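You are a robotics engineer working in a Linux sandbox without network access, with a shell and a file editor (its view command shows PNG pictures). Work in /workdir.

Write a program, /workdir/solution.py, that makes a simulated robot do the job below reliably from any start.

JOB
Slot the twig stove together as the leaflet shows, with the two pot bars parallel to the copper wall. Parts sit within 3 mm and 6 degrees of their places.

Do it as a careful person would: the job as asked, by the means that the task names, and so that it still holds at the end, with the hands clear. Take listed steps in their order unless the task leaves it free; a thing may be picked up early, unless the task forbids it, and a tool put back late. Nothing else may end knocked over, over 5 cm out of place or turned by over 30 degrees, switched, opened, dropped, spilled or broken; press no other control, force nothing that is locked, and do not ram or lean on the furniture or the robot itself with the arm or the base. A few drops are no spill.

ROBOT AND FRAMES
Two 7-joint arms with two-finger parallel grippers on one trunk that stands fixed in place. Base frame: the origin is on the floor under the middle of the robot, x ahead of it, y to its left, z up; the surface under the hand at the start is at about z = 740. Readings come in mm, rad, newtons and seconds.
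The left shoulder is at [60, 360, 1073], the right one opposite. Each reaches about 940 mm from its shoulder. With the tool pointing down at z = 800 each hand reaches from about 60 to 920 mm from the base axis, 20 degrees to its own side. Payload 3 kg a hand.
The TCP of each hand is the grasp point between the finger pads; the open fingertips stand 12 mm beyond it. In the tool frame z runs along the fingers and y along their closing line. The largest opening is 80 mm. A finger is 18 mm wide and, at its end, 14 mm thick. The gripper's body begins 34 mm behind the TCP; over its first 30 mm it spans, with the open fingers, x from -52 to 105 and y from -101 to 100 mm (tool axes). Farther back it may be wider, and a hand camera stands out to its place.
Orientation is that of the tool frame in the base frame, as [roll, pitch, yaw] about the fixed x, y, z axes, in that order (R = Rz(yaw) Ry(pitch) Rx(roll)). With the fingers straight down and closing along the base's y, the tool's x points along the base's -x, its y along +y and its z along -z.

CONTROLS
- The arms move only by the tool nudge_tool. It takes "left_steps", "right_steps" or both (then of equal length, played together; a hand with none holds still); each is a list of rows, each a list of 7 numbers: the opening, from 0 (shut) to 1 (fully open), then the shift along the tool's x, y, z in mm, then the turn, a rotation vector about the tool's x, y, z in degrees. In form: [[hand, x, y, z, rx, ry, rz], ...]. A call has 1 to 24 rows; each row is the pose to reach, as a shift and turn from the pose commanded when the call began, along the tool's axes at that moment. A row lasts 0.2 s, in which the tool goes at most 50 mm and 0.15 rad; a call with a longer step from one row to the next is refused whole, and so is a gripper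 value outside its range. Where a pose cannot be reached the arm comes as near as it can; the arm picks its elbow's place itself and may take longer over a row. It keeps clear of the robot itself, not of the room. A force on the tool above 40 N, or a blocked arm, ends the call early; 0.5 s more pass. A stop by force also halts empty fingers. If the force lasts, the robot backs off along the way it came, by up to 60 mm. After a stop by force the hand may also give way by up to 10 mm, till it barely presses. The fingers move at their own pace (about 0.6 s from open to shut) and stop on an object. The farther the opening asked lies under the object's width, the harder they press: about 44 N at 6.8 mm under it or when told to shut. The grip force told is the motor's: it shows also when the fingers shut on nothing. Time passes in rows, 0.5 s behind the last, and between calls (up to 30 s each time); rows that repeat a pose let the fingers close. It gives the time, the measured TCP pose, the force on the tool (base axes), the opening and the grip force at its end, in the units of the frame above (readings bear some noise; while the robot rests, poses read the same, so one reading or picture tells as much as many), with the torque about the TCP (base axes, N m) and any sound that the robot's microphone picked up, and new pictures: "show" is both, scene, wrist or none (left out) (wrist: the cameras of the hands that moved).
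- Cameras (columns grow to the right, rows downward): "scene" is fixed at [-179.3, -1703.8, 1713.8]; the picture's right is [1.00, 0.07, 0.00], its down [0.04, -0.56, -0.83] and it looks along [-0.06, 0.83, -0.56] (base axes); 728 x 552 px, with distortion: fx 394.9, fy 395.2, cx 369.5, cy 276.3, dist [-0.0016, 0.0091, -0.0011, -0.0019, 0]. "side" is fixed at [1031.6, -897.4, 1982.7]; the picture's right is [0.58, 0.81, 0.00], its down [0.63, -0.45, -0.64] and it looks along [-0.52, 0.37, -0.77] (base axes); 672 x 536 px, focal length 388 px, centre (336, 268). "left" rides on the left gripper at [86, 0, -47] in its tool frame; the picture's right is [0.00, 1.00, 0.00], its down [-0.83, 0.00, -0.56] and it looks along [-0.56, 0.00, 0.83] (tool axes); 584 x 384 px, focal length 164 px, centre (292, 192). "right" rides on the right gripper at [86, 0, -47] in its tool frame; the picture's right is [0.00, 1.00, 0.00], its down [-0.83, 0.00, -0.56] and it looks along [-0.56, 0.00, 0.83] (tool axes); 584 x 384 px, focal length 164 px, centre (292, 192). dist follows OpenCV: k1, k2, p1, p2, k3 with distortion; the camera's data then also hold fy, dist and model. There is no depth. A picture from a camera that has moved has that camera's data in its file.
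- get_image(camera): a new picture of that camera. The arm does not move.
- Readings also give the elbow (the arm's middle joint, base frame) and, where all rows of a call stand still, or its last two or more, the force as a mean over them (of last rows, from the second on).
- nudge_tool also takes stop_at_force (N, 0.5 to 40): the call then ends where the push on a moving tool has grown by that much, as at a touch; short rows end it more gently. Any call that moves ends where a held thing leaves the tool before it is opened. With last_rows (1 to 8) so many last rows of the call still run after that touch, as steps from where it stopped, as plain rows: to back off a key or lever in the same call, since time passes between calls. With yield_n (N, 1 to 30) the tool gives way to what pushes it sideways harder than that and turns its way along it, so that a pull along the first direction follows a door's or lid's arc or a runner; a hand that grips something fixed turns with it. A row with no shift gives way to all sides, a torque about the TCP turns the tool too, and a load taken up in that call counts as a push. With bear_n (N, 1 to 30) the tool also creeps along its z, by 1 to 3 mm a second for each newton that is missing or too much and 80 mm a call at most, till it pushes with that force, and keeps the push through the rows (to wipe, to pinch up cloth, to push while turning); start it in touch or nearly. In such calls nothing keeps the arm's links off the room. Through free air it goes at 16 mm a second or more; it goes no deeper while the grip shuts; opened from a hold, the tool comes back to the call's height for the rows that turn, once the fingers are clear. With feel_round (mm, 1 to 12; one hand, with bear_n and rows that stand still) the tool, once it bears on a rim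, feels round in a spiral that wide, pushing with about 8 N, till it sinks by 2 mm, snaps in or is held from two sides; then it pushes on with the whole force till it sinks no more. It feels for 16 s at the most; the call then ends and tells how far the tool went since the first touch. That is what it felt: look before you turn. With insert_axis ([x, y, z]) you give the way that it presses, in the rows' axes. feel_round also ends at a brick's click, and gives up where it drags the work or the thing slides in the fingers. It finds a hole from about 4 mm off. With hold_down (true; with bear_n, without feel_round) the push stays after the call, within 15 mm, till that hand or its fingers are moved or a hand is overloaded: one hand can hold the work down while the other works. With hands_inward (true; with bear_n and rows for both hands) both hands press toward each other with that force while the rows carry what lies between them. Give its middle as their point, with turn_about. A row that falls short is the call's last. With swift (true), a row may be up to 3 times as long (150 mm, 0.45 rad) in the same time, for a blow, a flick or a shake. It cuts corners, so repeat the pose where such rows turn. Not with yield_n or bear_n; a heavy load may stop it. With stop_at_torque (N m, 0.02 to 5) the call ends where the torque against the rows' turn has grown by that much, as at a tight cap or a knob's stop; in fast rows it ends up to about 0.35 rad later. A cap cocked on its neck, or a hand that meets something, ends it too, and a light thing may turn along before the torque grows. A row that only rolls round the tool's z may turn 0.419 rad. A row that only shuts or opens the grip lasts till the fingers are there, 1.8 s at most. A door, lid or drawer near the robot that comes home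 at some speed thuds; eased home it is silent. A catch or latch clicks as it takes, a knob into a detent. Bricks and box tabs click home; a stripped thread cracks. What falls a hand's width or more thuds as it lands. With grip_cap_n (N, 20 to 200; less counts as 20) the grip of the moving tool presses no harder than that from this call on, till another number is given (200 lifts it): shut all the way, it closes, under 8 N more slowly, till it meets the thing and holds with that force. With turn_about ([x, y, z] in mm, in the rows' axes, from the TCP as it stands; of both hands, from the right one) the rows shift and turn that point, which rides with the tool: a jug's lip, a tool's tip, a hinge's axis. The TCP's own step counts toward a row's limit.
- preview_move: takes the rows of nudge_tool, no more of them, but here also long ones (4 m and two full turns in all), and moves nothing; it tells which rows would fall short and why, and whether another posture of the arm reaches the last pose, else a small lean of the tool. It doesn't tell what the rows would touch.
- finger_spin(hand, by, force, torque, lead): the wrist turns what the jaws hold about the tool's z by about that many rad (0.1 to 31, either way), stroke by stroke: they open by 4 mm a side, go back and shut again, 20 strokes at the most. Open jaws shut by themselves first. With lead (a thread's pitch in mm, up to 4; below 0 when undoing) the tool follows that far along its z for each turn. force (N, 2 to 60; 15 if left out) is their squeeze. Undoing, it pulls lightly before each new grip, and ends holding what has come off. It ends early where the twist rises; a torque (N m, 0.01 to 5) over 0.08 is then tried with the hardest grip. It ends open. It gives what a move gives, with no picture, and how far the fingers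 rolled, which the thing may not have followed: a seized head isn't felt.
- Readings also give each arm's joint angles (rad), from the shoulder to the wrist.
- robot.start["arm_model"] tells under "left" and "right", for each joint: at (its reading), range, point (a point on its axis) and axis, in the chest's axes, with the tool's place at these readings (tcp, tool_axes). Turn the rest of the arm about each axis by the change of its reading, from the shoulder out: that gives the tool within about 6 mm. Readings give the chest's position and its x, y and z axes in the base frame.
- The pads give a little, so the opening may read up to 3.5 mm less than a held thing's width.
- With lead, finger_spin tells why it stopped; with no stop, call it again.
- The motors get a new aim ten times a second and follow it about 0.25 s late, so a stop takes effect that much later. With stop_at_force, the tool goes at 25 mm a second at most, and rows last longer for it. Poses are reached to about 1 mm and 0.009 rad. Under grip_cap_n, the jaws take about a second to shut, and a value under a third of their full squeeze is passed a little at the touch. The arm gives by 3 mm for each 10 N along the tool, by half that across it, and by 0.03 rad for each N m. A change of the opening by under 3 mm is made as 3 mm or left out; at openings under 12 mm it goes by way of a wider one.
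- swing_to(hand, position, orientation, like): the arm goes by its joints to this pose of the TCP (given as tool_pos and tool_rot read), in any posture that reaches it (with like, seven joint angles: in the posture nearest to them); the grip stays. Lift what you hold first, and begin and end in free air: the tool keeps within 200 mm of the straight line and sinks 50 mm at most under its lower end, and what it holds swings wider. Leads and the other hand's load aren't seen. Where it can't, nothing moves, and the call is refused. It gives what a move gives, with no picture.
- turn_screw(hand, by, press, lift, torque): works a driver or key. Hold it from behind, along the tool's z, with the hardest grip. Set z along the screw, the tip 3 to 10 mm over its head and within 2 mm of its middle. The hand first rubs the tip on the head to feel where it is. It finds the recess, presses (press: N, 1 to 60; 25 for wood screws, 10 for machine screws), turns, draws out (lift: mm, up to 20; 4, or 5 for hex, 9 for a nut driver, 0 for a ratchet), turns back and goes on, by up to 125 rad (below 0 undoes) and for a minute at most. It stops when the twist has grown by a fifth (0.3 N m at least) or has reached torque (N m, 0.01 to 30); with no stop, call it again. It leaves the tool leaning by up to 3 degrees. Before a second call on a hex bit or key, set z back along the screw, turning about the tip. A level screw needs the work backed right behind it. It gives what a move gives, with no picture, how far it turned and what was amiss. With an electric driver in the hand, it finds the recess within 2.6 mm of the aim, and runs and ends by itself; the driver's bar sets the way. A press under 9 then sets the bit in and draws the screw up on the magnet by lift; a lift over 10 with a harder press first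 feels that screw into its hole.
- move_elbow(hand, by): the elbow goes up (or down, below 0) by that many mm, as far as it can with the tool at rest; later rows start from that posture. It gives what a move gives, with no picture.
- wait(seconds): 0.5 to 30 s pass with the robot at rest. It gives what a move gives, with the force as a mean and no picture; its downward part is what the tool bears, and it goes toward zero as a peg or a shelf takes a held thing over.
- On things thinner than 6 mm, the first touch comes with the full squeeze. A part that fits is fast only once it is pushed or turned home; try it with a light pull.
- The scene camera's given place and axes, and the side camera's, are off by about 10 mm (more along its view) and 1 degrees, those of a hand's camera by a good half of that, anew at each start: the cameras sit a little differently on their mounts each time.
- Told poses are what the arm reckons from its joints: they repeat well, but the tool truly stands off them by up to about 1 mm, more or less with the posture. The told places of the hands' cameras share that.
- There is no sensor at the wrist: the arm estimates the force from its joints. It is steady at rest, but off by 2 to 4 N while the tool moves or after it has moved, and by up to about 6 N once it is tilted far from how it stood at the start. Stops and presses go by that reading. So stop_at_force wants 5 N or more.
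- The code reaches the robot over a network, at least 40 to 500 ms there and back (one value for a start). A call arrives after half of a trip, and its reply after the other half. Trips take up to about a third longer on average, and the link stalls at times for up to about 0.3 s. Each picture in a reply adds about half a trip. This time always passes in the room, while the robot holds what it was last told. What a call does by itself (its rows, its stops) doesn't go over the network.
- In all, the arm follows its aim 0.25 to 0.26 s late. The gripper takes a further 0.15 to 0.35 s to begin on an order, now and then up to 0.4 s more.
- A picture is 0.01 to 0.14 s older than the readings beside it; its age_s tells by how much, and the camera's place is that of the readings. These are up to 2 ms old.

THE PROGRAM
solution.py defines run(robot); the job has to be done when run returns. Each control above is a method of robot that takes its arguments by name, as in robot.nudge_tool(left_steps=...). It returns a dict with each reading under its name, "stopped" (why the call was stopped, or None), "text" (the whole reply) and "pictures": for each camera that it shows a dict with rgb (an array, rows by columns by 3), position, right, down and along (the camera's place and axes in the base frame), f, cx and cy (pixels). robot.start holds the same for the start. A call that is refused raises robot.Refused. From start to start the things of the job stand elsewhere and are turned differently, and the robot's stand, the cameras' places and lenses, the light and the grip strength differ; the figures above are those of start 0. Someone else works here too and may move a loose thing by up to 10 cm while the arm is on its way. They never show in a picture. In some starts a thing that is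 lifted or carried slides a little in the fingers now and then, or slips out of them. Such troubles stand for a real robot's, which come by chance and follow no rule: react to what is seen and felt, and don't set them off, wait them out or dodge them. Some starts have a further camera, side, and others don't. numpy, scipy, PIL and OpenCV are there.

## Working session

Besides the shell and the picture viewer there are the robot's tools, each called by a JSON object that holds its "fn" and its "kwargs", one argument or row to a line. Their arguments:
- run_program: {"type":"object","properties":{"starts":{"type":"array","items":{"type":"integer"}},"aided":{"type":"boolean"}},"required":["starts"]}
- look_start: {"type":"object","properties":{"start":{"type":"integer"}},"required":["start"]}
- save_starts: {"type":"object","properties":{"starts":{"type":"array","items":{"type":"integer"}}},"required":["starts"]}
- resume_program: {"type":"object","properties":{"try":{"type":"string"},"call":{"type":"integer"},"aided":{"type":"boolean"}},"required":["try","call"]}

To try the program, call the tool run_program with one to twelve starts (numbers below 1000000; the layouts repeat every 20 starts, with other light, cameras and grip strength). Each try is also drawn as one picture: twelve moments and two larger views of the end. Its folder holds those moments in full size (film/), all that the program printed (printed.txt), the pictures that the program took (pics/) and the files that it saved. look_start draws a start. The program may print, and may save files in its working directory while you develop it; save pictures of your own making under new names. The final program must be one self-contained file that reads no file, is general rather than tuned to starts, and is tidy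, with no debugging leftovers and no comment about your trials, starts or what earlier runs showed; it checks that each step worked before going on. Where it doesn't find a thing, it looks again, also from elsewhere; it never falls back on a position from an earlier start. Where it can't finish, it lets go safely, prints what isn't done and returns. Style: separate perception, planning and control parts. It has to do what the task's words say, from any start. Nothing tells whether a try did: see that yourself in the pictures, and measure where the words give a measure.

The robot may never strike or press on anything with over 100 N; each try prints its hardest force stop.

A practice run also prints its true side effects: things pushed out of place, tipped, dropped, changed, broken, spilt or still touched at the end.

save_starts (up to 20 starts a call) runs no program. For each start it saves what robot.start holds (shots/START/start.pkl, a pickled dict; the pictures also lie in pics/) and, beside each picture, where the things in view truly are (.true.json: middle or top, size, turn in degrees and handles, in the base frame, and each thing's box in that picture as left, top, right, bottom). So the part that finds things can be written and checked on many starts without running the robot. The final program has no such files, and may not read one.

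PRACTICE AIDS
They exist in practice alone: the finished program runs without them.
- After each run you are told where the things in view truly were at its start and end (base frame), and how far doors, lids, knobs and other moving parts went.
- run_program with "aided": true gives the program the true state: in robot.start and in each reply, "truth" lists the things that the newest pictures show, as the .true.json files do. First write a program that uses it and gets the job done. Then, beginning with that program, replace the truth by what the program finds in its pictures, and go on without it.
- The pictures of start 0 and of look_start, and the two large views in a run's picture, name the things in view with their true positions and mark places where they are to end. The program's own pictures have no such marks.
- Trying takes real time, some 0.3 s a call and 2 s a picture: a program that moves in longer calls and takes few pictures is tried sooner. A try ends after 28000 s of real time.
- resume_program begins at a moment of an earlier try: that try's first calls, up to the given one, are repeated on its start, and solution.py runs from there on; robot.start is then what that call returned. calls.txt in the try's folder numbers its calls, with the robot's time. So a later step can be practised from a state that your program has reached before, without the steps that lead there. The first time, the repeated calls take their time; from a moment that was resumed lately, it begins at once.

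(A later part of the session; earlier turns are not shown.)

```bash
cd /workdir; cat src/10_model.py src/20_shapes.py
```

```text
"""Slots the twig stove together with the two arms.

The steps are the leaflet's: fire basket, four posts, three vented walls, the
copper wall, the top frame and the two pot bars.  The file has five parts:
the model (shapes of the kit and of the hands), perception (fits these shapes
to the hand cameras' pictures), planning (grasps and clear paths), control
(arm moves) and the job itself.  Lengths are in mm and angles in degrees.
"""
import itertools
from contextlib import suppress
from dataclasses import dataclass, replace
from typing import NamedTuple

import cv2
import numpy as np
from scipy.spatial import cKDTree
from scipy.spatial.transform import Rotation


# =============================================================================
# Model: geometry helpers
# =============================================================================

X, Y, Z = np.eye(3)
SIGNS = (-1, 1)
CORNERS = tuple(itertools.product(SIGNS, SIGNS))


def turn(vector):
    """Rotation matrix of a rotation vector."""
    return cv2.Rodrigues(np.radians(np.asarray(vector, float)))[0]


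def turn_vector(matrix):
    return Rotation.from_matrix(matrix).as_rotvec(degrees=True)


def compose(place, rotation):
    result = np.eye(4)
    result[:3, :3], result[:3, 3] = rotation, place
    return result


def pose(place=(0, 0, 0), vector=(0, 0, 0)):
    return compose(place, turn(vector))


def inverse(a):
    return compose(-a[:3, 3] @ a[:3, :3], a[:3, :3].T)


def apply(a, points):
    return np.asarray(points, float) @ a[:3, :3].T + a[:3, 3]


def shifted(a, by):
    return compose(a[:3, 3] + by, a[:3, :3])


def leaning(a, by):
    """The pose, turned where it stands by a rotation vector in the base frame."""
    return compose(a[:3, 3], turn(by) @ a[:3, :3])


def as_pose(six):
    return pose(six[:3], six[3:])


def as_six(a):
    return np.r_[a[:3, 3], turn_vector(a[:3, :3])]


def distance(a, b):
    """How far two poses are apart: (mm, degrees)."""
    cosine = (np.sum(a[:3, :3] * b[:3, :3]) - 1) / 2
    return np.linalg.norm(a[:3, 3] - b[:3, 3]), np.degrees(np.arccos(np.clip(cosine, -1, 1)))


def unit(vector):
    return vector / max(np.linalg.norm(vector), 1e-9)


def square_to(vector, axis):
    """The direction of what is left of a vector without its part along the axis."""
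    return unit(vector - axis * (vector @ axis))


def wrap(angle):
    return (angle + 180) % 360 - 180


def heading(vector):
    return np.degrees(np.arctan2(vector[1], vector[0]))


def swing(a, b):
    """Rotation vector of the least turn that takes direction a to direction b."""
    axis = np.cross(a, b)
    return unit(axis) * np.degrees(np.arctan2(np.linalg.norm(axis), a @ b))


class Boxes:
    """A set of oriented boxes, which stands for solid things."""

    def __init__(self, centres=(), axes=(), halves=()):
        self.centres = np.reshape(centres, (-1, 3)).astype(float)
        self.axes = np.reshape(axes, (-1, 3, 3)).astype(float)
        self.halves = np.reshape(halves, (-1, 3)).astype(float)

    @classmethod
    def spanning(cls, *ranges):
        """Upright boxes, each given as (x0, x1, y0, y1, z0, z1)."""
        ends = np.reshape(ranges, (-1, 3, 2))
        return cls(ends.mean(2), [np.eye(3)] * len(ends), np.ptp(ends, axis=2) / 2)

    @classmethod
    def beam(cls, a, b, half):
        """A square beam from one point to another, with one pair of faces upright."""
        side = unit(np.cross(Z, b - a))
        return cls((a + b) / 2, np.c_[unit(b - a), side, np.cross(unit(b - a), side)],
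                   (np.linalg.norm(b - a) / 2, half, half))

    def __add__(self, other):
        return Boxes(np.r_[self.centres, other.centres], np.r_[self.axes, other.axes],
                     np.r_[self.halves, other.halves])

    def at(self, a):
        return Boxes(apply(a, self.centres), a[:3, :3] @ self.axes, self.halves)

    def grown(self, by):
        return Boxes(self.centres, self.axes, self.halves + by)

    def reach(self):
        """Half the extent of each box along the base axes."""
        return np.einsum("nij,nj->ni", abs(self.axes), self.halves)

    def lowest(self):
        return (self.centres - self.reach())[:, 2].min()

    def highest(self):
        return (self.centres + self.reach())[:, 2].max()

    def gap(self, other, enough=50.0):
        """Least distance to the other set (a lower bound; below 0 if they overlap)."""
        apart = abs(self.centres[:, None] - other.centres) - self.reach()[:, None] - other.reach()
        i, j = np.nonzero(apart.max(2) < enough)
        if not len(i):
            return enough
        a, b = self.axes[i].transpose(0, 2, 1), other.axes[j].transpose(0, 2, 1)
        crossed = np.cross(a[:, :, None], b[:, None]).reshape(-1, 9, 3)
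        size = np.linalg.norm(crossed, axis=2, keepdims=True)
        ways = np.concatenate([a, b, np.where(size > 1e-3, crossed / (size + 1e-12), a[:, :1])], 1)
        gaps = (abs(ways @ (self.centres[i] - other.centres[j])[..., None])
                - abs(ways @ self.axes[i]) @ self.halves[i][..., None]
                - abs(ways @ other.axes[j]) @ other.halves[j][..., None])
        return min(enough, gaps.max(1).min())

    def hide(self, eye, points, grow=-0.15):
        """Which of the points cannot be seen from the eye."""
        rays, offsets, halves = points - eye, self.centres - eye, self.halves + grow
        along = rays @ offsets.T / np.linalg.norm(rays, axis=1)[:, None]
        i, j = np.nonzero((offsets ** 2).sum(1) - along ** 2 < (halves ** 2).sum(1))
        ways = np.einsum("ni,nij->nj", rays[i], self.axes[j]) + 1e-9
        middles = np.einsum("ni,nij->nj", offsets, self.axes)[j]
        a, b = (middles - halves[j]) / ways, (middles + halves[j]) / ways
        enter, leave = np.minimum(a, b).max(1), np.maximum(a, b).min(1)
        hidden = np.zeros(len(points), bool)
        hidden[i[(0 < enter) & (enter < np.minimum(leave, 1))]] = True
        return hidden


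# =============================================================================
# Model: the kit and the hands
# =============================================================================

PITCH = 54.0          # from the stove's middle to a post, along each side
PLATE_TOP = 12.0      # heights on the stove, from under the pan's feet
SOCKET_TOP = 32.0
POST_LENGTH = 102.0   # without its pin
WALL_HEIGHT = 81.0
BAR_HEIGHT = 23.4
COLLAR_TOP = 18.5     # heights on the frame
NOTCH_FLOOR = 6.5
BAR_REST = 3.5
NOTCH_OFFSET = 22.0
BOARD_HALF = (149.3, 379.5)
BOARD_THICKNESS = 9.0
TABLE_HEIGHT = 740.0
UPRIGHT, ON_ITS_SIDE, UPSIDE_DOWN = 0 * X, 90 * X, 180 * X


class Shape:
    """A kind of part: its solid, points along its edges, and the turns that leave it alike.

    Its origin is in the middle of its underside, as it stands in the stove.
    """

    def __init__(self, name, turns=1):
        self.name = name
        self.alike = [pose(vector=Z * 360 * k / turns) for k in range(turns)]
        self.rests = [UPRIGHT]    # the ways in which it can lie on a flat surface
        self.solid = Boxes()
        self.points = np.zeros((0, 3))
        self.tangents = np.zeros((0, 3))

    def nearest_alike(self, place, other):
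        """Of the poses that look like this one, the one that is turned most like the other."""
        return min((place @ turned for turned in self.alike), key=lambda alike: distance(alike, other)[1])

    def mismatch(self, place, other):
        """The farthest that any point of the shape is moved between two poses."""
        moves = apply(self.nearest_alike(place, other), self.points) - apply(other, self.points)
        return np.linalg.norm(moves, axis=1).max()

    @property
    def middle(self):
        return Z * self.solid.highest() / 2

    def lying(self, rests, tilts=(0,)):
        """Its poses on a surface: each way of resting, tilted to each side, unless it looks like another."""
        poses = []
        for rest, tilt, axis in itertools.product(rests, tilts, (X, Y, -X, -Y)):
            turned = pose(vector=tilt * axis) @ pose(vector=rest) @ pose(-self.middle)
            if all((turned @ alike)[2, :3] @ other[2, :3] < 0.999 for other in poses for alike in self.alike):
                poses.append(shifted(turned, -Z * self.solid.at(turned).lowest()))
        return poses

    def headings(self, rest, step):
        """A way of lying, turned to every heading that looks different; no point moves by over a step."""
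        repeats = sum(np.allclose((rest @ turned)[2, :3], rest[2, :3], atol=1e-6) for turned in self.alike)
        count = np.ceil(24 / repeats * max(1, self.mismatch(pose(vector=15 * Z) @ rest, rest) / step / 1.5))
        return [pose(vector=Z * 360 / repeats * k / count) @ rest for k in np.arange(count)]

    def include(self, other, place):
        self.solid += other.solid.at(place)
        self.add_edge(apply(place, other.points), other.tangents @ place[:3, :3].T)

    def block(self, *ranges):
        self.solid += Boxes.spanning(ranges)

    def tube(self, x, y, outer, inner, z0, z1):
        (ox, oy), (ix, iy) = np.broadcast_to(outer, 2), np.broadcast_to(inner, 2)
        for s in SIGNS:
            self.block(x + s * ix, x + s * ox, y - oy, y + oy, z0, z1)
            self.block(x - ox, x + ox, y + s * iy, y + s * oy, z0, z1)

    def round_tube(self, outer, inner, z0, z1, staves=16):
        half = outer * np.pi / staves
        for k in range(staves):
            stave = Boxes.spanning((inner - 0.3, outer - 0.6, -half, half, z0, z1))
            self.solid += stave.at(pose(vector=Z * 360 * k / staves))

    def add_edge(self, points, tangents):
        self.points = np.r_[self.points, points]
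        self.tangents = np.r_[self.tangents, np.broadcast_to(tangents, points.shape)]

    def line(self, a, b, spacing=4.0):
        way = np.subtract(b, a)
        count = max(1, round(np.linalg.norm(way) / spacing))
        self.add_edge(a + np.outer((np.arange(count) + 0.75) / (count + 0.5), way), unit(way))

    def rectangle(self, x, y, z, half, spacing=4.0):
        hx, hy = np.broadcast_to(half, 2)
        for s in SIGNS:
            self.line((x - hx, y + s * hy, z), (x + hx, y + s * hy, z), spacing)
            self.line((x + s * hx, y - hy, z), (x + s * hx, y + hy, z), spacing)

    def uprights(self, x, y, z0, z1, half):
        hx, hy = np.broadcast_to(half, 2)
        for i, j in CORNERS:
            self.line((x + i * hx, y + j * hy, z0), (x + i * hx, y + j * hy, z1))

    def profile(self, corners, half_thickness):
        """The edges of an upright plate, from the (x, z) corners of its right half."""
        corners = corners + [(-x, z) for x, z in reversed(corners)]
        for (x0, z0), (x1, z1) in zip(corners, np.roll(corners, 1, axis=0)):
            self.line((x0, -half_thickness / 2, z0), (x0, half_thickness / 2, z0), 0.5)
            for y in (-half_thickness, half_thickness):
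                self.line((x0, y, z0), (x1, y, z1))

    def circle(self, centre, radius, count, u=X, v=Y):
        angles = np.arange(count) * 2 * np.pi / count
        cos, sin = np.cos(angles)[:, None], np.sin(angles)[:, None]
        self.add_edge(centre + radius * (cos * u + sin * v), cos * v - sin * u)


def make_pan():
    shape = Shape("ash pan", 4)
    shape.block(-72, 72, -72, 72, PLATE_TOP - 2, PLATE_TOP)
    shape.block(-60, 60, -60, 60, 0, PLATE_TOP)
    for z in (PLATE_TOP - 1.8, PLATE_TOP - 0.6):
        shape.rectangle(0, 0, z, 72.1)
    for x, y in np.multiply(CORNERS, PITCH):
        shape.tube(x, y, 11.2, 9.7, PLATE_TOP - 1, SOCKET_TOP)
        shape.uprights(x, y, PLATE_TOP, SOCKET_TOP, 11.2)
        for z, half in ((SOCKET_TOP - 0.3, 11.2), (SOCKET_TOP, 9.7), (PLATE_TOP, 11.2)):
            shape.rectangle(x, y, z, half, 5)
    shape.round_tube(39, 37, PLATE_TOP - 1, 16)
    for radius, z in itertools.product((38.8, 37.2), (PLATE_TOP, 16)):
        shape.circle(Z * z, radius, 32)
    return shape


def make_basket():
    shape = Shape("fire basket", 24)
    shape.rests += [ON_ITS_SIDE, UPSIDE_DOWN]
    shape.round_tube(35.8, 34.4, 0, 33.6)
    for yaw in (0, 30, 60):
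        shape.solid += Boxes.spanning((-25, 25, -25, 25, 0, 2)).at(pose(vector=Z * yaw))
    for radius, z in ((35.8, 33.6), (34.4, 33.6), (35.8, 0.3)):
        shape.circle(Z * z, radius, 48)
    return shape


def make_post():
    shape = Shape("corner post", 4)
    shape.rests.append(ON_ITS_SIDE)
    shape.block(-8, 8, -8, 8, 1.5, POST_LENGTH)
    shape.block(-3.3, 3.3, -3.3, 3.3, POST_LENGTH, POST_LENGTH + 8)
    shape.uprights(0, 0, 2, POST_LENGTH, 8)
    shape.rectangle(0, 0, 1.5, 8, 2)
    shape.circle(Z * (POST_LENGTH + 10), 1.5, 8)
    for face, s in itertools.product(shape.alike, SIGNS):
        shape.line(*apply(face, [(8, s * 1.3, 6), (8, s * 1.3, 92)]), 10)
        shape.line(*apply(face, [(8, s * 2.85, POST_LENGTH), (8, s * 8, POST_LENGTH)]), 1.3)
        shape.line(*apply(face, [(8, s * 2.85, POST_LENGTH), (4, s * 2.85, POST_LENGTH)]))
    return shape


def make_wall(name):
    shape = Shape(name, 2)
    shape.alike += [turned @ pose(Z * WALL_HEIGHT, 180 * X) for turned in shape.alike]
    shape.rests.append(ON_ITS_SIDE)
    shape.block(-49.3, 49.3, -1, 1, 3, WALL_HEIGHT - 3)
    shape.block(-46.4, 46.4, -1, 1, 0, WALL_HEIGHT)
    shape.profile([(46.4, 0), (49.3, 3), (49.3, WALL_HEIGHT - 3), (46.4, WALL_HEIGHT)], 1)
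    return shape


def make_vented_wall():
    shape = make_wall("vented wall")
    for x, y, z in itertools.product(range(-30, 31, 15), SIGNS, (14, WALL_HEIGHT - 14)):
        shape.circle(np.array([x, y, z]), 3.3, 6, X, Z)
    return shape


def make_copper_wall():
    shape = make_wall("copper wall")
    middle = WALL_HEIGHT / 2
    for y, s in CORNERS:
        shape.line((-18, y, middle + 21 * s), (18, y, middle + 21 * s))
        shape.line((27 * s, y, middle - 13), (27 * s, y, middle + 13))
    return shape


def make_frame():
    """The pot bars lie along its x, in the notches of the collar."""
    shape = Shape("top frame", 2)
    shape.tube(0, 0, 63.85, 40, 0.4, 2.4)
    shape.tube(0, 0, 42.5, 40, 0, NOTCH_FLOOR)
    for z, half, spacing in ((2.4, 63.85, 5), (0.4, 63.85, 5), (0.4, 40, 5), (3.1, 42.5, 8)):
        shape.rectangle(0, 0, z, half, spacing)
    near, far = NOTCH_OFFSET - 2.6, NOTCH_OFFSET + 2.6
    for s in SIGNS:
        shape.block(-42.5, 42.5, s * 40, s * 42.5, 0, COLLAR_TOP)
        for y0, y1 in ((-42.5, -far), (-near, near), (far, 42.5)):
            shape.block(s * 40, s * 42.5, y0, y1, 0, COLLAR_TOP)
            for half in (40, 42.5):
                shape.line((s * half, y0 + 2, COLLAR_TOP), (s * half, y1 - 2, COLLAR_TOP), 5)
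        for half in (40, 42.5):
            shape.line((-half, s * half, COLLAR_TOP), (half, s * half, COLLAR_TOP), 5)
    for i, j in CORNERS:
        shape.circle(np.array([i * PITCH, j * PITCH, 1.2]), 4.2, 10)
    return shape


def make_bar():
    """Its two feet straddle the collar."""
    shape = Shape("pot bar", 2)
    shape.rests.append(ON_ITS_SIDE)
    shape.block(-55, 55, -2, 2, 3, BAR_HEIGHT)
    for s in SIGNS:
        shape.block(s * 43.5, s * 58, -2, 2, 0, BAR_HEIGHT - 3)
    shape.profile([(43.5, 3), (43.5, 0), (58, 0), (58, BAR_HEIGHT - 3), (55, BAR_HEIGHT)], 2)
    return shape


PAN, BASKET, POST, FRAME = make_pan(), make_basket(), make_post(), make_frame()
VENTED_WALL, COPPER_WALL, BAR = make_vented_wall(), make_copper_wall(), make_bar()
WALLS = (VENTED_WALL, COPPER_WALL)

# The board's holders: the kinds of part that each takes, and that part's pose on the board.
HOLDERS = ([((POST,), pose((-95, -135 - 60 * k, 0))) for k in range(4)]
           + [(WALLS, pose((-90 + 65 * k, 280, 0), -90 * Z)) for k in range(4)]
           + [((BAR,), pose((50, -285 - 55 * k, 0))) for k in range(2)])


def make_board():
    """Its origin is on its top; its x points away from the robot."""
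    shape = Shape("board")
    shape.rectangle(0, 0, 0, BOARD_HALF, 12)
    for kinds, place in HOLDERS:
        x, y = place[:2, 3]
        half, height = {POST: ((15, 15), 14), BAR: ((65.5, 8.3), 8)}.get(kinds[0], ((7.4, 57), 14))
        slot = np.subtract(half, 4.9)
        shape.tube(x, y, half, slot, 0, height)
        for z, rim in ((0, half), (height, half), (height, slot)):
            shape.rectangle(x, y, z, rim, 8)
    return shape


BOARD = make_board()

# In the board's frame: the board and the table; the bench to their right, the wall to their left,
# and the room that the leaflet may take up behind the board.
LEAFLET_FOOT = pose((165, 0, -BOARD_THICKNESS), 25 * Y)
GROUND = Boxes.spanning((-150, 150, -380, 380, -40, 0), (-215, 400, -570, 570, -60, -BOARD_THICKNESS))
SURROUNDINGS = (GROUND + Boxes.spanning((-400, 600, -900, -560, -700, 150), (-1200, 600, 555, 900, -700, 900))
                + Boxes.spanning((0, 200, -360, 360, 0, 310)).at(LEAFLET_FOOT))

# The hand in its tool frame: body, back, camera, the camera's stalk and wrist.
HAND_BODY = Boxes.spanning((-23, 23, -101, 101, -64, -35), (-32, 32, -104, 104, -108, -64),
                           (-52, -23, -17, 17, -82, -35))
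HAND_CAMERA = Boxes.spanning((72, 108, -15, 15, -74, -34), (50, 72, -9, 9, -80, -58), (23, 50, -9, 9, -92, -68))
WRIST = Boxes.spanning((-46, 46, -46, 46, -265, -108))
CAMERA_MOUNT = compose((86, 0, -47), turn(-34.25 * Y) @ turn(90 * Z))
FULL_OPENING = 80.0
FINGERTIP, PAD_END = 12.3, 6.5    # from the TCP to the finger's end, and to the last spot where its pad bears well
SIDES = ("left", "right")
OTHER = {"left": "right", "right": "left"}
OUTWARD = {"left": 1, "right": -1}
SHOULDERS = {side: np.array([60.0, 360.0 * OUTWARD[side], 1073.0]) for side in SIDES}


def fingers(opening):
    y = opening / 2
    return Boxes.spanning(*[(-9, 9, s * y, s * (y + 14), -10, 11) for s in SIGNS],
                          *[(-11, 11, s * (y + 4), s * (y + 26), -36, -10) for s in SIGNS])


def finger_pads(opening):
    """The edges of the dark pads that the hand's own camera sees."""
    shape = Shape("finger pads")
    for s in SIGNS:
        face, back = s * opening / 2, s * (opening / 2 + 9.15)
        shape.line((9, back, -2.5), (9, back, 8.5), 1.5)
        shape.line((7, back, -4.5), (-7, back, -4.5), 2)
        shape.line((9, face + s, 9.7), (9, back - s, 9.7), 1.2)
        shape.line((-9, face, -4.95), (-9, back - 2 * s, -4.95), 1.2)
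    return shape


def hand_solid(opening):
    return HAND_BODY + HAND_CAMERA + WRIST + (Boxes() if opening is None else fingers(opening))


@dataclass(eq=False)
class Seat:
    """A part's place on the stove."""
    shape: Shape
    pose: np.ndarray    # in the pan's frame, whose x points away from the robot
    depth: float        # how far over its place the part first meets the stove
    guided: float       # and from how far over it the stove guides it home


def leaflet_steps():
    """The seats, step by step.  The copper wall faces the robot and the bars run along it."""
    across = -90 * Z
    top = PLATE_TOP + POST_LENGTH
    groove = top - SOCKET_TOP
    return [
        [Seat(BASKET, pose(Z * PLATE_TOP), 4, 2.2)],
        [Seat(POST, pose((-i * PITCH, j * PITCH, PLATE_TOP)), SOCKET_TOP - PLATE_TOP, 13) for i, j in CORNERS],
        [Seat(VENTED_WALL, pose((PITCH, 0, SOCKET_TOP), across), groove, 18)]
        + [Seat(VENTED_WALL, pose((0, s * PITCH, SOCKET_TOP)), groove, 18) for s in SIGNS],
        [Seat(COPPER_WALL, pose((-PITCH, 0, SOCKET_TOP), across), groove, 18)],
        [Seat(FRAME, pose(Z * top, across), 10, 3)],
        [Seat(BAR, pose((-s * NOTCH_OFFSET, 0, top + BAR_REST), across), COLLAR_TOP - BAR_REST, 5) for s in SIGNS],
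    ]
```

```bash
cd /workdir; cat src/30_vision.py
```

```text
# =============================================================================
# Perception: fitting shapes to the edges in pictures
# =============================================================================

# How far a pose may be off, along and about its own axes.
CERTAIN = (1e-3,) * 6
AS_TOLD = (0.7, 0.7, 0.7, 0.12, 0.12, 0.12)
AS_MOUNTED = (6, 6, 6, 0.7, 0.7, 0.7)
LYING_FLAT = (3, 3, 0.2, 0.1, 0.1, 2)
IN_A_SLOT = (0.8, 0.8, 1, 1.5, 1.5, 1)
ANYHOW = (3, 3, 3, 5, 5, 5)

COARSE_TO_FINE = (6, 4, 2.5, 1.5)    # px, how far from the model an edge is sought
FROM_AFAR, FINE = (8, 6) + COARSE_TO_FINE, (3, 2, 1.5)
DIRECTIONS = 8


def sample(image, pixels):
    return cv2.remap(image, np.float32(pixels), None, cv2.INTER_CUBIC)


class Body:
    """Something with a pose that pictures may correct."""

    def __init__(self, place, doubt, shape=None):
        self.prior = self.pose = place
        self.doubt = np.array(doubt, float)
        self.shape = shape
        self.in_view = 0.0    # points of its outline that the last pictures should show; far ones count less
        self.support = 0.0    # the share of them that they do show

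    @property
    def solid(self):
        return self.shape.solid.at(self.pose)


class Trace(NamedTuple):
    """A shape's edge points as a view should show them."""
    points: np.ndarray
    pixels: np.ndarray
    normals: np.ndarray
    depths: np.ndarray
    outline: np.ndarray    # whether the point stands against something other than the shape itself

    def only(self, chosen):
        return Trace(*(values[chosen] for values in self))

    def crowding(self):
        """How far a parallel edge is where the picture blurs the two into one.  The outline wins."""
        a, b = cKDTree(self.pixels).query_pairs(7, output_type="ndarray").T
        a, b = np.r_[a, b], np.r_[b, a]
        alignment = np.sum(self.normals[a] * self.normals[b], axis=1, keepdims=True)
        across = (self.normals[a] + alignment * self.normals[b]) / 2
        apart = abs(np.sum((self.pixels[a] - self.pixels[b]) * across, axis=1))
        apart *= (apart < 3) & (abs(alignment[:, 0]) > 0.97)
        result = np.zeros(len(self.pixels))
        np.maximum.at(result, a, apart * np.where(self.outline[a], 0.3, np.where(self.outline[b], 10, 1)))
        return result


class View:
    """A hand camera's picture, with the pose that it was taken from."""

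    def __init__(self, picture, tool, opening, mount, hands):
        self.tool, self.mount, self.hands = Body(tool, AS_TOLD, finger_pads(opening)), mount, hands.grown(2.5)
        self.focal = picture["f"]
        self.centre = np.array([picture["cx"], picture["cy"]]) - 0.5
        self.image = cv2.GaussianBlur(np.float32(picture["rgb"]), (0, 0), 0.6)
        self.size = np.array(self.image.shape[1::-1])
        self.slopes = [cv2.Sobel(self.image, -1, *order, scale=1 / 8) for order in ((1, 0), (0, 1))]
        self.faintest = max(1.5, 3 * np.median(np.linalg.norm(self.slopes[0], axis=2)))
        self.unexplained = np.ones(self.image.shape[:2], np.float32)
        self.edge_maps = {}

    @property
    def camera(self):
        return self.tool.pose @ self.mount.pose

    def as_told(self, place):
        """A pose in the room, as this camera's arm would reckon it."""
        return self.tool.prior @ inverse(self.tool.pose) @ place

    def project(self, points):
        local = apply(inverse(self.camera), points)
        depths = np.maximum(local[..., 2], 1e-3)
        return local[..., :2] * (self.focal / depths)[..., None] + self.centre, depths

    def shows(self, points, solids):
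        pixels, depths = self.project(points)
        shown = (depths > 25) & np.all((pixels > 5) & (pixels < self.size - 6), axis=1)
        shown[shown] = ~solids.hide(self.camera[:3, 3], points[shown])
        return shown

    def trace(self, shape, place, scenery, stride=1):
        solid, eye = shape.solid.at(place), self.camera[:3, 3]
        in_the_way = scenery if shape is self.tool.shape else scenery + solid + self.hands
        shown = stride * np.flatnonzero(self.shows(apply(place, shape.points[::stride]), in_the_way))
        points, tangents = apply(place, shape.points[shown]), shape.tangents[shown] @ place[:3, :3].T
        pixels, depths = self.project(points)
        ways = self.project(points + tangents)[0] - pixels
        lengths = np.linalg.norm(ways, axis=1) + 1e-9
        aside = np.cross(points - eye, tangents)
        aside *= 0.5 / (np.linalg.norm(aside, axis=1, keepdims=True) + 1e-9)
        backed = [solid.hide(eye, eye + 5 * (points + s * aside - eye), 0.1) for s in SIGNS]
        trace = Trace(shape.points[shown], pixels, ways[:, ::-1] * (1, -1) / lengths[:, None], depths,
                      ~np.all(backed, axis=0))
        return trace.only(lengths * depths > 0.25 * self.focal)

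    def discount(self, known):
        """Marks the edges of the known things, which are no evidence of anything else."""
        trace = self.trace(known, pose(), Boxes())
        halves = 5 * trace.normals[:, ::-1] * (1, -1) * (self.focal / trace.depths)[:, None]
        strokes = np.int32(16 * np.stack([trace.pixels - halves, trace.pixels + halves], axis=1))
        self.unexplained = cv2.polylines(np.ones_like(self.unexplained), list(strokes), False, 0, 2, shift=4)
        self.edge_maps = {}

    def keep_edges(self, mask):
        self.slopes, self.edge_maps = [slope * mask[..., None] for slope in self.slopes], {}

    def wipe_grain(self):
        """Takes out the edges that are as faint as the wood's grain."""
        contrast = np.linalg.norm(np.hypot(*self.slopes), axis=2) / (np.linalg.norm(self.image, axis=2) + 10)
        self.keep_edges(cv2.dilate(np.uint8(contrast > 0.04), None))

    def wipe_beyond(self, place):
        """Takes out the edges that are seen beyond the pose's y axis, on the side of its x."""
        normal = np.cross(place[:3, 3] - self.camera[:3, 3], place[:3, 1]) @ self.camera[:3, :3]
        pixels = np.indices(self.size).T - self.centre
        self.keep_edges(pixels @ normal[:2] + self.focal * normal[2] < 0)

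    def seek_edges(self, trace, radius):
        """The offset and strength of the best edge along each normal; strength 0 where there is none."""
        if not len(trace.pixels):
            return np.zeros((2, 0))
        steps = np.arange(-radius - 0.5, radius + 0.6, 0.5)
        grid = trace.pixels[:, None] + steps[:, None] * trace.normals[:, None]
        dx, dy = (sample(slope, grid) for slope in self.slopes)
        nx, ny = np.float32(trace.normals.T[:, :, None, None])
        across, along = np.linalg.norm(dx * nx + dy * ny, axis=2), np.linalg.norm(dy * nx - dx * ny, axis=2)
        before, here, after = across[:, :-2], across[:, 1:-1], across[:, 2:]
        peaks = (here >= before) & (here > after) & (here > np.maximum(self.faintest, 1.5 * along[:, 1:-1]))
        merit = peaks * np.sqrt(here) * np.exp(-(steps[1:-1] / radius) ** 2)
        best = np.arange(len(merit)), merit.argmax(1)
        bend = np.minimum(before[best] - 2 * here[best] + after[best], -1e-6)
        return steps[best[1] + 1] + 0.25 * (before[best] - after[best]) / bend, here[best] * peaks[best]

    def edge_map(self, slack):
        """For each direction and pixel, how much more than by chance an edge lies within the slack."""
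        if slack not in self.edge_maps:
            channel = np.hypot(*self.slopes).argmax(2)[..., None]
            dx, dy = (np.take_along_axis(slope, channel, 2)[..., 0] / self.faintest for slope in self.slopes)
            edges = cv2.Canny(np.int16(100 * dx), np.int16(100 * dy), 100, 200, L2gradient=True) * self.unexplained > 0
            maps = []
            for angle in np.arange(DIRECTIONS) * np.pi / DIRECTIONS:
                facing = abs(dx * np.cos(angle) + dy * np.sin(angle)) > 0.92 * np.hypot(dx, dy)
                away = cv2.distanceTransform(np.uint8(~(edges & facing)), cv2.DIST_L2, 3)
                near = np.exp(-np.minimum(away / slack, 5) ** 2)
                maps.append(near - cv2.blur(near, (8 * slack + 9,) * 2) / 2)
            self.edge_maps[slack] = np.pad(np.array(maps)[:, 1:-1, 1:-1], ((0, 0), (1, 1), (1, 1)))
        return self.edge_maps[slack]

    def rate_shifts(self, shape, place, scenery, shifts, step):
        """How well the shape's outline meets the picture's edges at each shift: a sum and its count."""
        trace = self.trace(shape, place, scenery, len(shape.points) // 300 + 1)
        trace = trace.only(trace.outline | (step < 2))
        if not len(trace.points):
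            return 0, 0
        slack = int(np.clip(np.ceil(0.7 * step * self.focal / trace.depths.mean()), 1, 8))
        facing = np.rint(np.arctan2(*trace.normals.T[::-1]) / np.pi * DIRECTIONS).astype(int) % DIRECTIONS
        x, y, z = (np.float32(apply(inverse(self.camera) @ place, trace.points).T[:, None])
                   + np.float32((shifts @ self.camera[:3, :3]).T[..., None]))
        zoom = np.float32(self.focal) / np.maximum(z, 1)
        columns, rows = (np.clip(values * zoom + float(middle + 0.5), 0, int(size - 1)).astype(int)
                         for values, middle, size in zip((x, y), self.centre, self.size))
        return self.edge_map(slack)[facing, rows, columns].sum(1), len(facing)


class Match:
    """A body's edge points, each paired with the edge that a view shows near it."""

    def __init__(self, view, body, scenery, radius):
        self.view, self.body, self.radius = view, body, radius
        trace = view.trace(body.shape, body.pose, scenery)
        offsets, strengths = view.seek_edges(trace, radius)
        found = (strengths > 0) & (trace.outline | (radius <= FINE[0]))
        columns, rows = np.rint(trace.pixels).astype(int).T
        telling = trace.outline * view.unexplained[rows, columns] * np.minimum(1, view.focal / trace.depths)
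        self.in_view, self.confirmed = telling.sum(), telling @ (found & (abs(offsets) < 1))
        self.trace = trace.only(found)
        self.targets = self.trace.pixels + offsets[found, None] * self.trace.normals
        self.variances = (0.2 + (view.faintest / strengths[found]) ** 2 + trace.crowding()[found] ** 2
                          + (0.4 * view.focal / self.trace.depths) ** 2)

    def linearised(self):
        """Residuals, their weights, and their slopes by the poses of body, tool and mount."""
        view, camera, normals = self.view, self.view.camera, self.trace.normals
        points = apply(self.body.pose, self.trace.points)
        pixels, depths = view.project(points)
        residuals = np.sum((pixels - self.targets) * normals, axis=1)
        pulls = np.c_[view.focal * normals, np.sum((view.centre - pixels) * normals, axis=1)]
        pulls = pulls / depths[:, None] @ camera[:3, :3].T
        slopes = [sign * part @ frame[:3, :3]
                  for sign, frame in ((1, self.body.pose), (-1, view.tool.pose), (-1, camera))
                  for part in (pulls, np.radians(np.cross(points - frame[:3, 3], pulls)))]
        weights = 1 / (self.variances + (3 * residuals / self.radius) ** 2)
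        return residuals, weights, np.hstack(slopes)


def adjust(views, bodies, scenery, radii, cameras=True):
    """Corrects the bodies and the cameras' poses, each within its doubt, till the edges agree."""
    unknowns = list(dict.fromkeys(bodies + [body for view in views if cameras for body in (view.tool, view.mount)]))
    columns = {body: np.arange(6) + 6 * k for k, body in enumerate(unknowns)}
    stiffness = np.concatenate([body.doubt for body in unknowns]) ** -2.0
    for radius in radii:
        matches = [Match(view, view.tool, Boxes(), min(radius, 2.5)) for view in views if cameras]
        for body in bodies:
            others = sum((other.solid for other in bodies if other is not body), scenery)
            matches += [Match(view, body, others, radius) for view in views]
        for _ in range(3):
            normal = np.diag(stiffness)
            pull = stiffness * np.concatenate([as_six(inverse(body.prior) @ body.pose) for body in unknowns])
            for match in matches:
                residuals, weights, slopes = match.linearised()
                own = np.concatenate([columns[body] for body in (match.body, match.view.tool, match.view.mount)
                                      if body in columns])
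                slopes = slopes[:, :len(own)]
                np.add.at(normal, np.ix_(own, own), slopes.T * weights @ slopes)
                np.add.at(pull, own, slopes.T @ (weights * residuals))
            for body, step in zip(unknowns, np.linalg.solve(normal, -pull).reshape(-1, 6)):
                body.pose = body.pose @ as_pose(step)
    for body in bodies:
        body.in_view = sum(match.in_view for match in matches if match.body is body)
        body.support = sum(match.confirmed for match in matches if match.body is body) / (body.in_view + 6)


def fit(views, shape, place, doubt, scenery, radii=COARSE_TO_FINE):
    body = Body(place, doubt, shape)
    adjust(views, [body], scenery, radii, cameras=False)
    return body


def scan(views, shape, places, scenery, shifts, step):
    """Each of the poses at the shift that suits it best, with its merit."""
    for place in places:
        sums, counts = zip(*(view.rate_shifts(shape, place, scenery, shifts, step) for view in views))
        if sum(counts):
            merits = sum(sums) / (sum(counts) + 30)
            yield merits.max(), shifted(place, shifts[merits.argmax()])


def best_first(rated):
    return [item for _, item in sorted(rated, key=lambda pair: -pair[0])]


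def lattice(half, step, u=X, v=Y, levels=(0,)):
    """Points that cover a rectangle of the given half sides, at each of some levels over its plane."""
    counts = np.ceil(np.broadcast_to(half, 2) / step - 0.5)
    ticks = [step * np.arange(-count, count + 1) for count in counts]
    return np.array(list(itertools.product(*ticks, levels))) @ np.array([u, v, np.cross(u, v)])
```

```bash
cd /workdir; cat src/40_scene.py
```

```text
# =============================================================================
# Perception: where the things are
# =============================================================================

# Shares of a shape's outline that the pictures show.
MISSING, CONVINCING, BEYOND_DOUBT = 0.38, 0.5, 0.75
STILL_THERE = {FRAME: 0.65, BASKET: CONVINCING}    # for the parts that no holder keeps in place
WELL_IN_VIEW = 45    # outline points
NOTCHES_SEEN, PIN_SEEN = 10.0, 0.7
SEARCH_STEP = 6
LANDING_LEVELS = (-BOARD_THICKNESS, 0, 7, 14)    # over the board: the table, the board, the pan and the holders


def spot_mount(view):
    """Corrects a camera's place on its hand by where it sees the open fingers."""
    shifts = lattice(15, 1.5, *view.camera[:3, :2].T, levels=range(-24, 25, 2))
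    sums, _ = view.rate_shifts(view.tool.shape, view.tool.pose, Boxes(), shifts, 1.5)
    view.mount.pose = shifted(view.mount.pose, -shifts[sums.argmax()] @ view.tool.pose[:3, :3])


def spot_board(views, cell=6):
    """The board's rough pose, from its wood colour on the grey table; None if it is not in sight."""
    pattern = np.pad(np.ones([int(2 * half / cell) for half in BOARD_HALF], np.float32), 7)
    cells = np.moveaxis(np.mgrid[-480:480:cell, -840:840:cell, :1][..., 0], 0, -1)
    warmths = [np.clip((v.image[..., 0] - v.image[..., 2]) / (v.image.sum(2) + 30), 0, 1) for v in views]
    best, found = 0.35, None
    for yaw in range(-40, 41, 2):
        plane = pose((680, 0, TABLE_HEIGHT + BOARD_THICKNESS), Z * yaw)
        from_above = np.max([sample(warmth, view.project(apply(plane, cells))[0])
                             for view, warmth in zip(views, warmths)], axis=0)
        _, merit, _, (j, i) = cv2.minMaxLoc(cv2.matchTemplate(from_above, pattern, cv2.TM_CCOEFF_NORMED))
        if merit > best:
            best, found = merit, plane @ pose(cells[i, j] + cell * (np.r_[pattern.shape, 1] - 1) / 2)
    return found


def notch_evidence(views, frame, scenery):
    """Above 0 where the collar's notches are seen where this pose has them; below 0 if on the other sides."""
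    evidence = 0.0
    for view, quarter, s in itertools.product(views, range(4), SIGNS):
        y, z = s * NOTCH_OFFSET, COLLAR_TOP - 2.5
        spots = apply(frame @ pose(vector=Z * 90 * quarter),
                      [(41.25, y - 8, z), (41.25, y + 8, z), (41.25, y, z), (41.25, y, z + 11)])
        sight = unit(view.camera[:3, 3] - spots[2]) @ frame[:3, :3] @ turn(Z * 90 * quarter)
        if view.shows(spots, scenery + view.hands).all() and abs(sight[0]) > max(0.25, abs(sight[1]) * 0.7):
            pixels, depths = view.project(spots)
            left, right, notch, behind = sample(view.image, pixels[None])[0]
            open_there = np.linalg.norm(notch - (left + right) / 2) - np.linalg.norm(notch - behind)
            evidence += (-1) ** quarter * open_there / view.faintest * min(1, view.focal / depths[2]) ** 2
    return evidence


def pin_evidence(views, post, scenery):
    """Above 0 where a post's pin is seen at the end where this pose has it; below 0 if at the other."""
    evidence = 0.0
    for view, (s, z) in itertools.product(views, ((1, POST_LENGTH + 5), (-1, -3.5))):
        spot = apply(post, Z * z)
        aside = np.cross(unit(view.camera[:3, 3] - spot), post[:3, 2])
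        spots = spot + np.outer((-6.5, 6.5, 0), unit(aside))
        if view.shows(spots, scenery + POST.solid.at(post).grown(-4) + view.hands).all():
            pixels, depths = view.project(spots)
            *beside, pin = sample(view.image, pixels[None])[0]
            contrast = np.linalg.norm(beside - pin, axis=1).min() / view.faintest
            evidence += s * (min(contrast, 12) - 4) * (aside @ aside) ** 2 * min(1, view.focal / depths[2]) ** 2
    return evidence


def redness(views, wall, scenery):
    """How much redder than green a wall's face is."""
    spots = apply(wall, list(itertools.product((-38, 38), (-1.5, 1.5), (30, 45, 58))))
    colours = np.concatenate([sample(view.image, view.project(spots)[0][None])[0][view.shows(spots, scenery)]
                              for view in views] + [np.zeros((1, 3))])
    return np.median((colours[:, 0] - colours[:, 1]) / (colours.sum(1) + 30))


def search_area(board, around=None):
    """Spots that cover the board and its margins, in patches; all of them, or those round a place."""
    spots = np.moveaxis(np.mgrid[-186:160:SEARCH_STEP, -432:433:SEARCH_STEP, :1][..., 0], 0, -1)
    patches = [apply(board, patch.reshape(-1, 3))
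               for strip in np.array_split(spots, 3) for patch in np.array_split(strip, 8, axis=1)]
    return [patch for patch in patches if around is None or abs(patch[:, 1] - around[1, 3]).min() < 120]


def glimpses(views, shape, ways, area, scenery, levels=(0,)):
    """Seeks a shape all over an area, in the given ways of lying.  Gives the likeliest few poses, roughly."""
    rated, chosen = [], []
    for patch in area:
        middle = patch.mean(0)
        shifts = np.concatenate([patch - middle + Z * level for level in levels])
        nearest = best_first((view.shows(patch[::7] + 20 * Z, scenery + view.hands).mean()
                              / np.linalg.norm(view.camera[:3, 3] - middle), view) for view in views)[:2]
        places = [shifted(lying, middle) for way in ways for lying in shape.headings(way, SEARCH_STEP)]
        rated += scan(nearest, shape, places, Boxes(), shifts, SEARCH_STEP)
    for place in best_first(rated)[:200]:
        if (len(chosen) < 8 and all(shape.mismatch(place, other) > 12 for other in chosen)
                and shape.solid.at(place).gap(scenery) > -8):
            chosen.append(place)
    return chosen


def sightings(views, shape, ways, area, scenery):
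    """Fits of a shape that stands on the board."""
    for place in glimpses(views, shape, ways, area, scenery):
        body = fit(views, shape, place, ANYHOW, scenery, FROM_AFAR)
        if body.solid.gap(scenery) > -3:
            yield body


def sightings_fallen(views, shape, area, scenery, board):
    """Fits of a part that has come to rest anyhow: in one of its ways of lying, or aslant on something."""
    ground = GROUND.at(board)
    for view in views:
        view.wipe_beyond(board @ LEAFLET_FOOT)
    for ways in [shape.lying([rest]) for rest in shape.rests] + [shape.lying(shape.rests, [t]) for t in (18, 36)]:
        for rough in glimpses(views, shape, ways, area, scenery, LANDING_LEVELS):
            for place in (rough, fit(views, shape, rough, ANYHOW, scenery, FROM_AFAR).pose):
                for _ in range(4):
                    place = shifted(place, -Z * shape.solid.at(place).gap(scenery + ground))
                turned = [leaning(place, Z * yaw) for yaw in range(-4, 5, 2)]
                for close in best_first(scan(views, shape, turned, scenery, lattice(14, 1.5), 1.5))[:1]:
                    body = fit(views, shape, close, ANYHOW, scenery, FINE)
                    if abs(body.solid.gap(scenery + ground)) < 3:
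                        yield body


def sightings_at_seat(views, seat, pan, scenery):
    """A part that is home in its seat, or has stuck on its way there."""
    yield fit(views, seat.shape, pan @ seat.pose, IN_A_SLOT, scenery)
    shifts = lattice(16, 2, levels=np.arange(0, seat.depth + 6, 2))
    for _, place in scan(views, seat.shape, [pan @ seat.pose], scenery, shifts, 2):
        yield fit(views, seat.shape, place, ANYHOW, scenery)


def most_convincing(bodies):
    """The body that the pictures bear out best; None if they bear out none."""
    best = None
    for body in bodies:
        if body.support > BEYOND_DOUBT:
            return body
        if body.support > (best.support if best else CONVINCING):
            best = body
    return best


@dataclass(eq=False)
class Part:
    shape: Shape
    pose: np.ndarray    # where it was last seen or let go

    @property
    def middle(self):
        return apply(self.pose, self.shape.middle)

    @property
    def fallen(self):
        return abs(self.pose[2, 2]) < 0.6


def parts_in_holders(board):
    return [Part(kinds[0], board @ place) for kinds, place in HOLDERS]


class Scene:
    """What the hand cameras have found out about the board, the stove and the loose parts."""

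    def __init__(self):
        self.mounts = {side: Body(CAMERA_MOUNT, AS_MOUNTED) for side in SIDES}
        self.board = self.pan = None
        self.loose = []
        self.filled = []

    @property
    def stove(self):
        shape = Shape("stove", 4)
        shape.include(PAN, pose())
        for seat in self.filled:
            shape.include(seat.shape, seat.pose)
        return shape

    def open_among(self, seats):
        return [seat for seat in seats if seat not in self.filled]

    def parts_for(self, seat):
        return [part for part in self.loose if part.shape is seat.shape]

    def loose_solids(self, without=None):
        return sum((part.shape.solid.at(part.pose) for part in self.loose if part is not without), Boxes())

    def solids(self, without=None):
        return BOARD.solid.at(self.board) + self.stove.solid.at(self.pan) + self.loose_solids(without)

    def on_board(self, place):
        return pose((*place[:2, 3], self.board[2, 3]), Z * heading(place[:3, 0]))

    def survey(self, views):
        """Finds the whole kit and calibrates the cameras on it.  Tells whether that worked."""
        headings = [self.board @ pose(vector=Z * yaw) for yaw in range(-4, 5)]
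        rough = best_first(scan(views, BOARD, headings, Boxes(), lattice(24, 3), 6))[0]
        board = Body(rough, (5, 5, 0.5, 0.05, 0.05, 1), BOARD)
        self.loose = parts_in_holders(board.pose)
        adjust(views, [board], self.loose_solids(), COARSE_TO_FINE)
        bodies = [board]
        for shape, tilts in ((PAN, [0]), (FRAME, [0]), (BASKET, [0, 14])):
            scenery, ways = sum((body.solid for body in bodies), self.loose_solids()), shape.lying([UPRIGHT], tilts)
            found = most_convincing(sightings(views, shape, ways, search_area(board.pose), scenery))
            if board.support < CONVINCING or not found:
                return False
            bodies.append(Body(shape.nearest_alike(found.pose, board.pose), ANYHOW, shape))
        adjust(views, bodies, self.loose_solids(), (8,) + COARSE_TO_FINE)
        if any(distance(view.tool.pose, view.tool.prior)[0] > 2.5 for view in views):
            return False
        self.mounts = {side: Body(mount.pose, CERTAIN) for side, mount in self.mounts.items()}
        self.board = board.pose
        self.pan = self.on_board(bodies[1].pose)
        self.loose = [Part(body.shape, body.pose) for body in bodies[2:]] + parts_in_holders(board.pose)
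        self.turn_by_details(views, self.loose[0])
        walls = [part for part in self.loose if part.shape in WALLS]
        max(walls, key=lambda wall: redness(views, wall.pose, self.solids())).shape = COPPER_WALL
        return True

    def turn_by_details(self, views, part):
        """Turns a part round where its notches or its pin show that it lies the other way."""
        if part.shape is FRAME and notch_evidence(views, part.pose, self.solids(part)) < -NOTCHES_SEEN:
            part.pose = part.pose @ pose(vector=90 * Z)
        if part.shape is POST and part.fallen and pin_evidence(views, part.pose, self.solids(part)) < -PIN_SEEN:
            part.pose = part.pose @ pose(Z * (POST_LENGTH + 1.5), UPSIDE_DOWN)

    def take_bearings(self, views):
        """Corrects the views' poses by the board and the stove.  Tells whether the stove is where it was."""
        stove = Body(self.pan, LYING_FLAT, self.stove)
        adjust(views, [Body(self.board, CERTAIN, BOARD), stove], self.loose_solids(), COARSE_TO_FINE[1:])
        if stove.support > CONVINCING and stove.in_view > WELL_IN_VIEW:
            self.pan = self.on_board(stove.pose)
        return stove.support > MISSING or stove.in_view <= WELL_IN_VIEW

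    def find_stove(self, views):
        stove, area = self.stove, search_area(self.board, self.pan)
        found = most_convincing(sightings(views, stove, [pose()], area, BOARD.solid.at(self.board)))
        if found:
            self.pan = self.on_board(stove.nearest_alike(found.pose, self.pan))

    def single_out(self, views, part):
        """Discounts the edges of all else in the views, and gives all else as solids."""
        rest = Shape("all else")
        rest.include(BOARD, self.board)
        rest.include(self.stove, self.pan)
        for other in self.loose:
            if other is not part:
                rest.include(other.shape, other.pose)
        for view in views:
            view.discount(rest)
        return rest.solid

    def accept(self, views, part, body):
        if body:
            part.pose = body.pose
            self.turn_by_details(views, part)
        return bool(body)

    def examine(self, views, part):
        doubt = ANYHOW if part.shape in (BASKET, FRAME) else IN_A_SLOT
        return fit(views, part.shape, part.pose, doubt, self.single_out(views, part))

    def confirm(self, views, part, least=CONVINCING):
        """Measures a part where it is expected.  Tells whether it is there."""
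        body = self.examine(views, part)
        return body.support > least and self.accept(views, part, body)

    def free_holders(self, part):
        places = [self.board @ place for kinds, place in HOLDERS if part.shape in kinds]
        return [place for place in places if part.shape.solid.at(place).gap(self.loose_solids(part)) > 2]

    def find(self, views, part, seats, area):
        """Seeks a part in the holders, in the seats, lying flat and aslant.  Tells whether it was found."""
        shape, scenery = part.shape, self.single_out(views, part)
        for view in views:
            view.wipe_grain()
        in_holders = (fit(views, shape, place, IN_A_SLOT, scenery) for place in self.free_holders(part))
        elsewhere = itertools.chain(
            *(sightings_at_seat(views, seat, self.pan, scenery) for seat in seats),
            sightings_fallen(views, shape, area, scenery, self.board))
        return self.accept(views, part, most_convincing(in_holders) or most_convincing(elsewhere))

    def count_if_seated(self, part, seats):
        """Counts a part to the stove if it was seen in one of the seats.  Tells whether it was."""
        middle = pose(part.shape.middle)
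        for seat in seats:
            place = self.pan @ seat.pose
            off, turned = distance(part.shape.nearest_alike(part.pose, place) @ middle, place @ middle)
            if off < 2.5 and (turned < 4 or part.shape is BASKET and part.pose[2, 2] > 0.997):
                self.loose.remove(part)
                self.filled.append(seat)
                return True
        return False

    def dislodged(self, views, seats):
        """A part that has plainly left one of these seats again, and now counts as loose; else None."""
        for seat in seats:
            part = Part(seat.shape, self.pan @ seat.pose)
            self.filled.remove(seat)
            body = self.examine(views, part)
            if body.support < MISSING and body.in_view > WELL_IN_VIEW:
                self.loose.append(part)
                return part
            self.filled.append(seat)
        return None

    def measure_held(self, views, part, tool, knocked):
        """Measures a part that may have slid down between the fingers, or turned there if it was knocked."""
        scenery, closing, in_hand = self.solids(part), tool[:3, 1], inverse(tool) @ part.pose
        down = square_to(-Z, closing)
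        rated = []
        for penalty, middle, spread, turning in ((0, 0, 1, 0), (0.01, 12, (10, 1), 0),
                                                 (0.04 if knocked else 0.15, 6, (16, 5), 16)):
            places = [tool @ pose(vector=Y * angle) @ in_hand for angle in range(-turning, turning + 1)]
            shifts = middle * down + lattice(spread, 1, down, np.cross(down, closing))
            rated += [(merit - penalty, (penalty, place))
                      for merit, place in scan(views, part.shape, places, scenery, shifts, 1)]
        moved, place = best_first(rated)[0]
        across = abs(closing @ place[:3, :3])
        doubt = np.r_[0.7 - 0.4 * across, 0.3 + 0.4 * across] * (2 if moved or knocked else 1)
        part.pose = fit(views, part.shape, place if moved else part.pose, doubt, scenery, (2, 1.5)).pose
```

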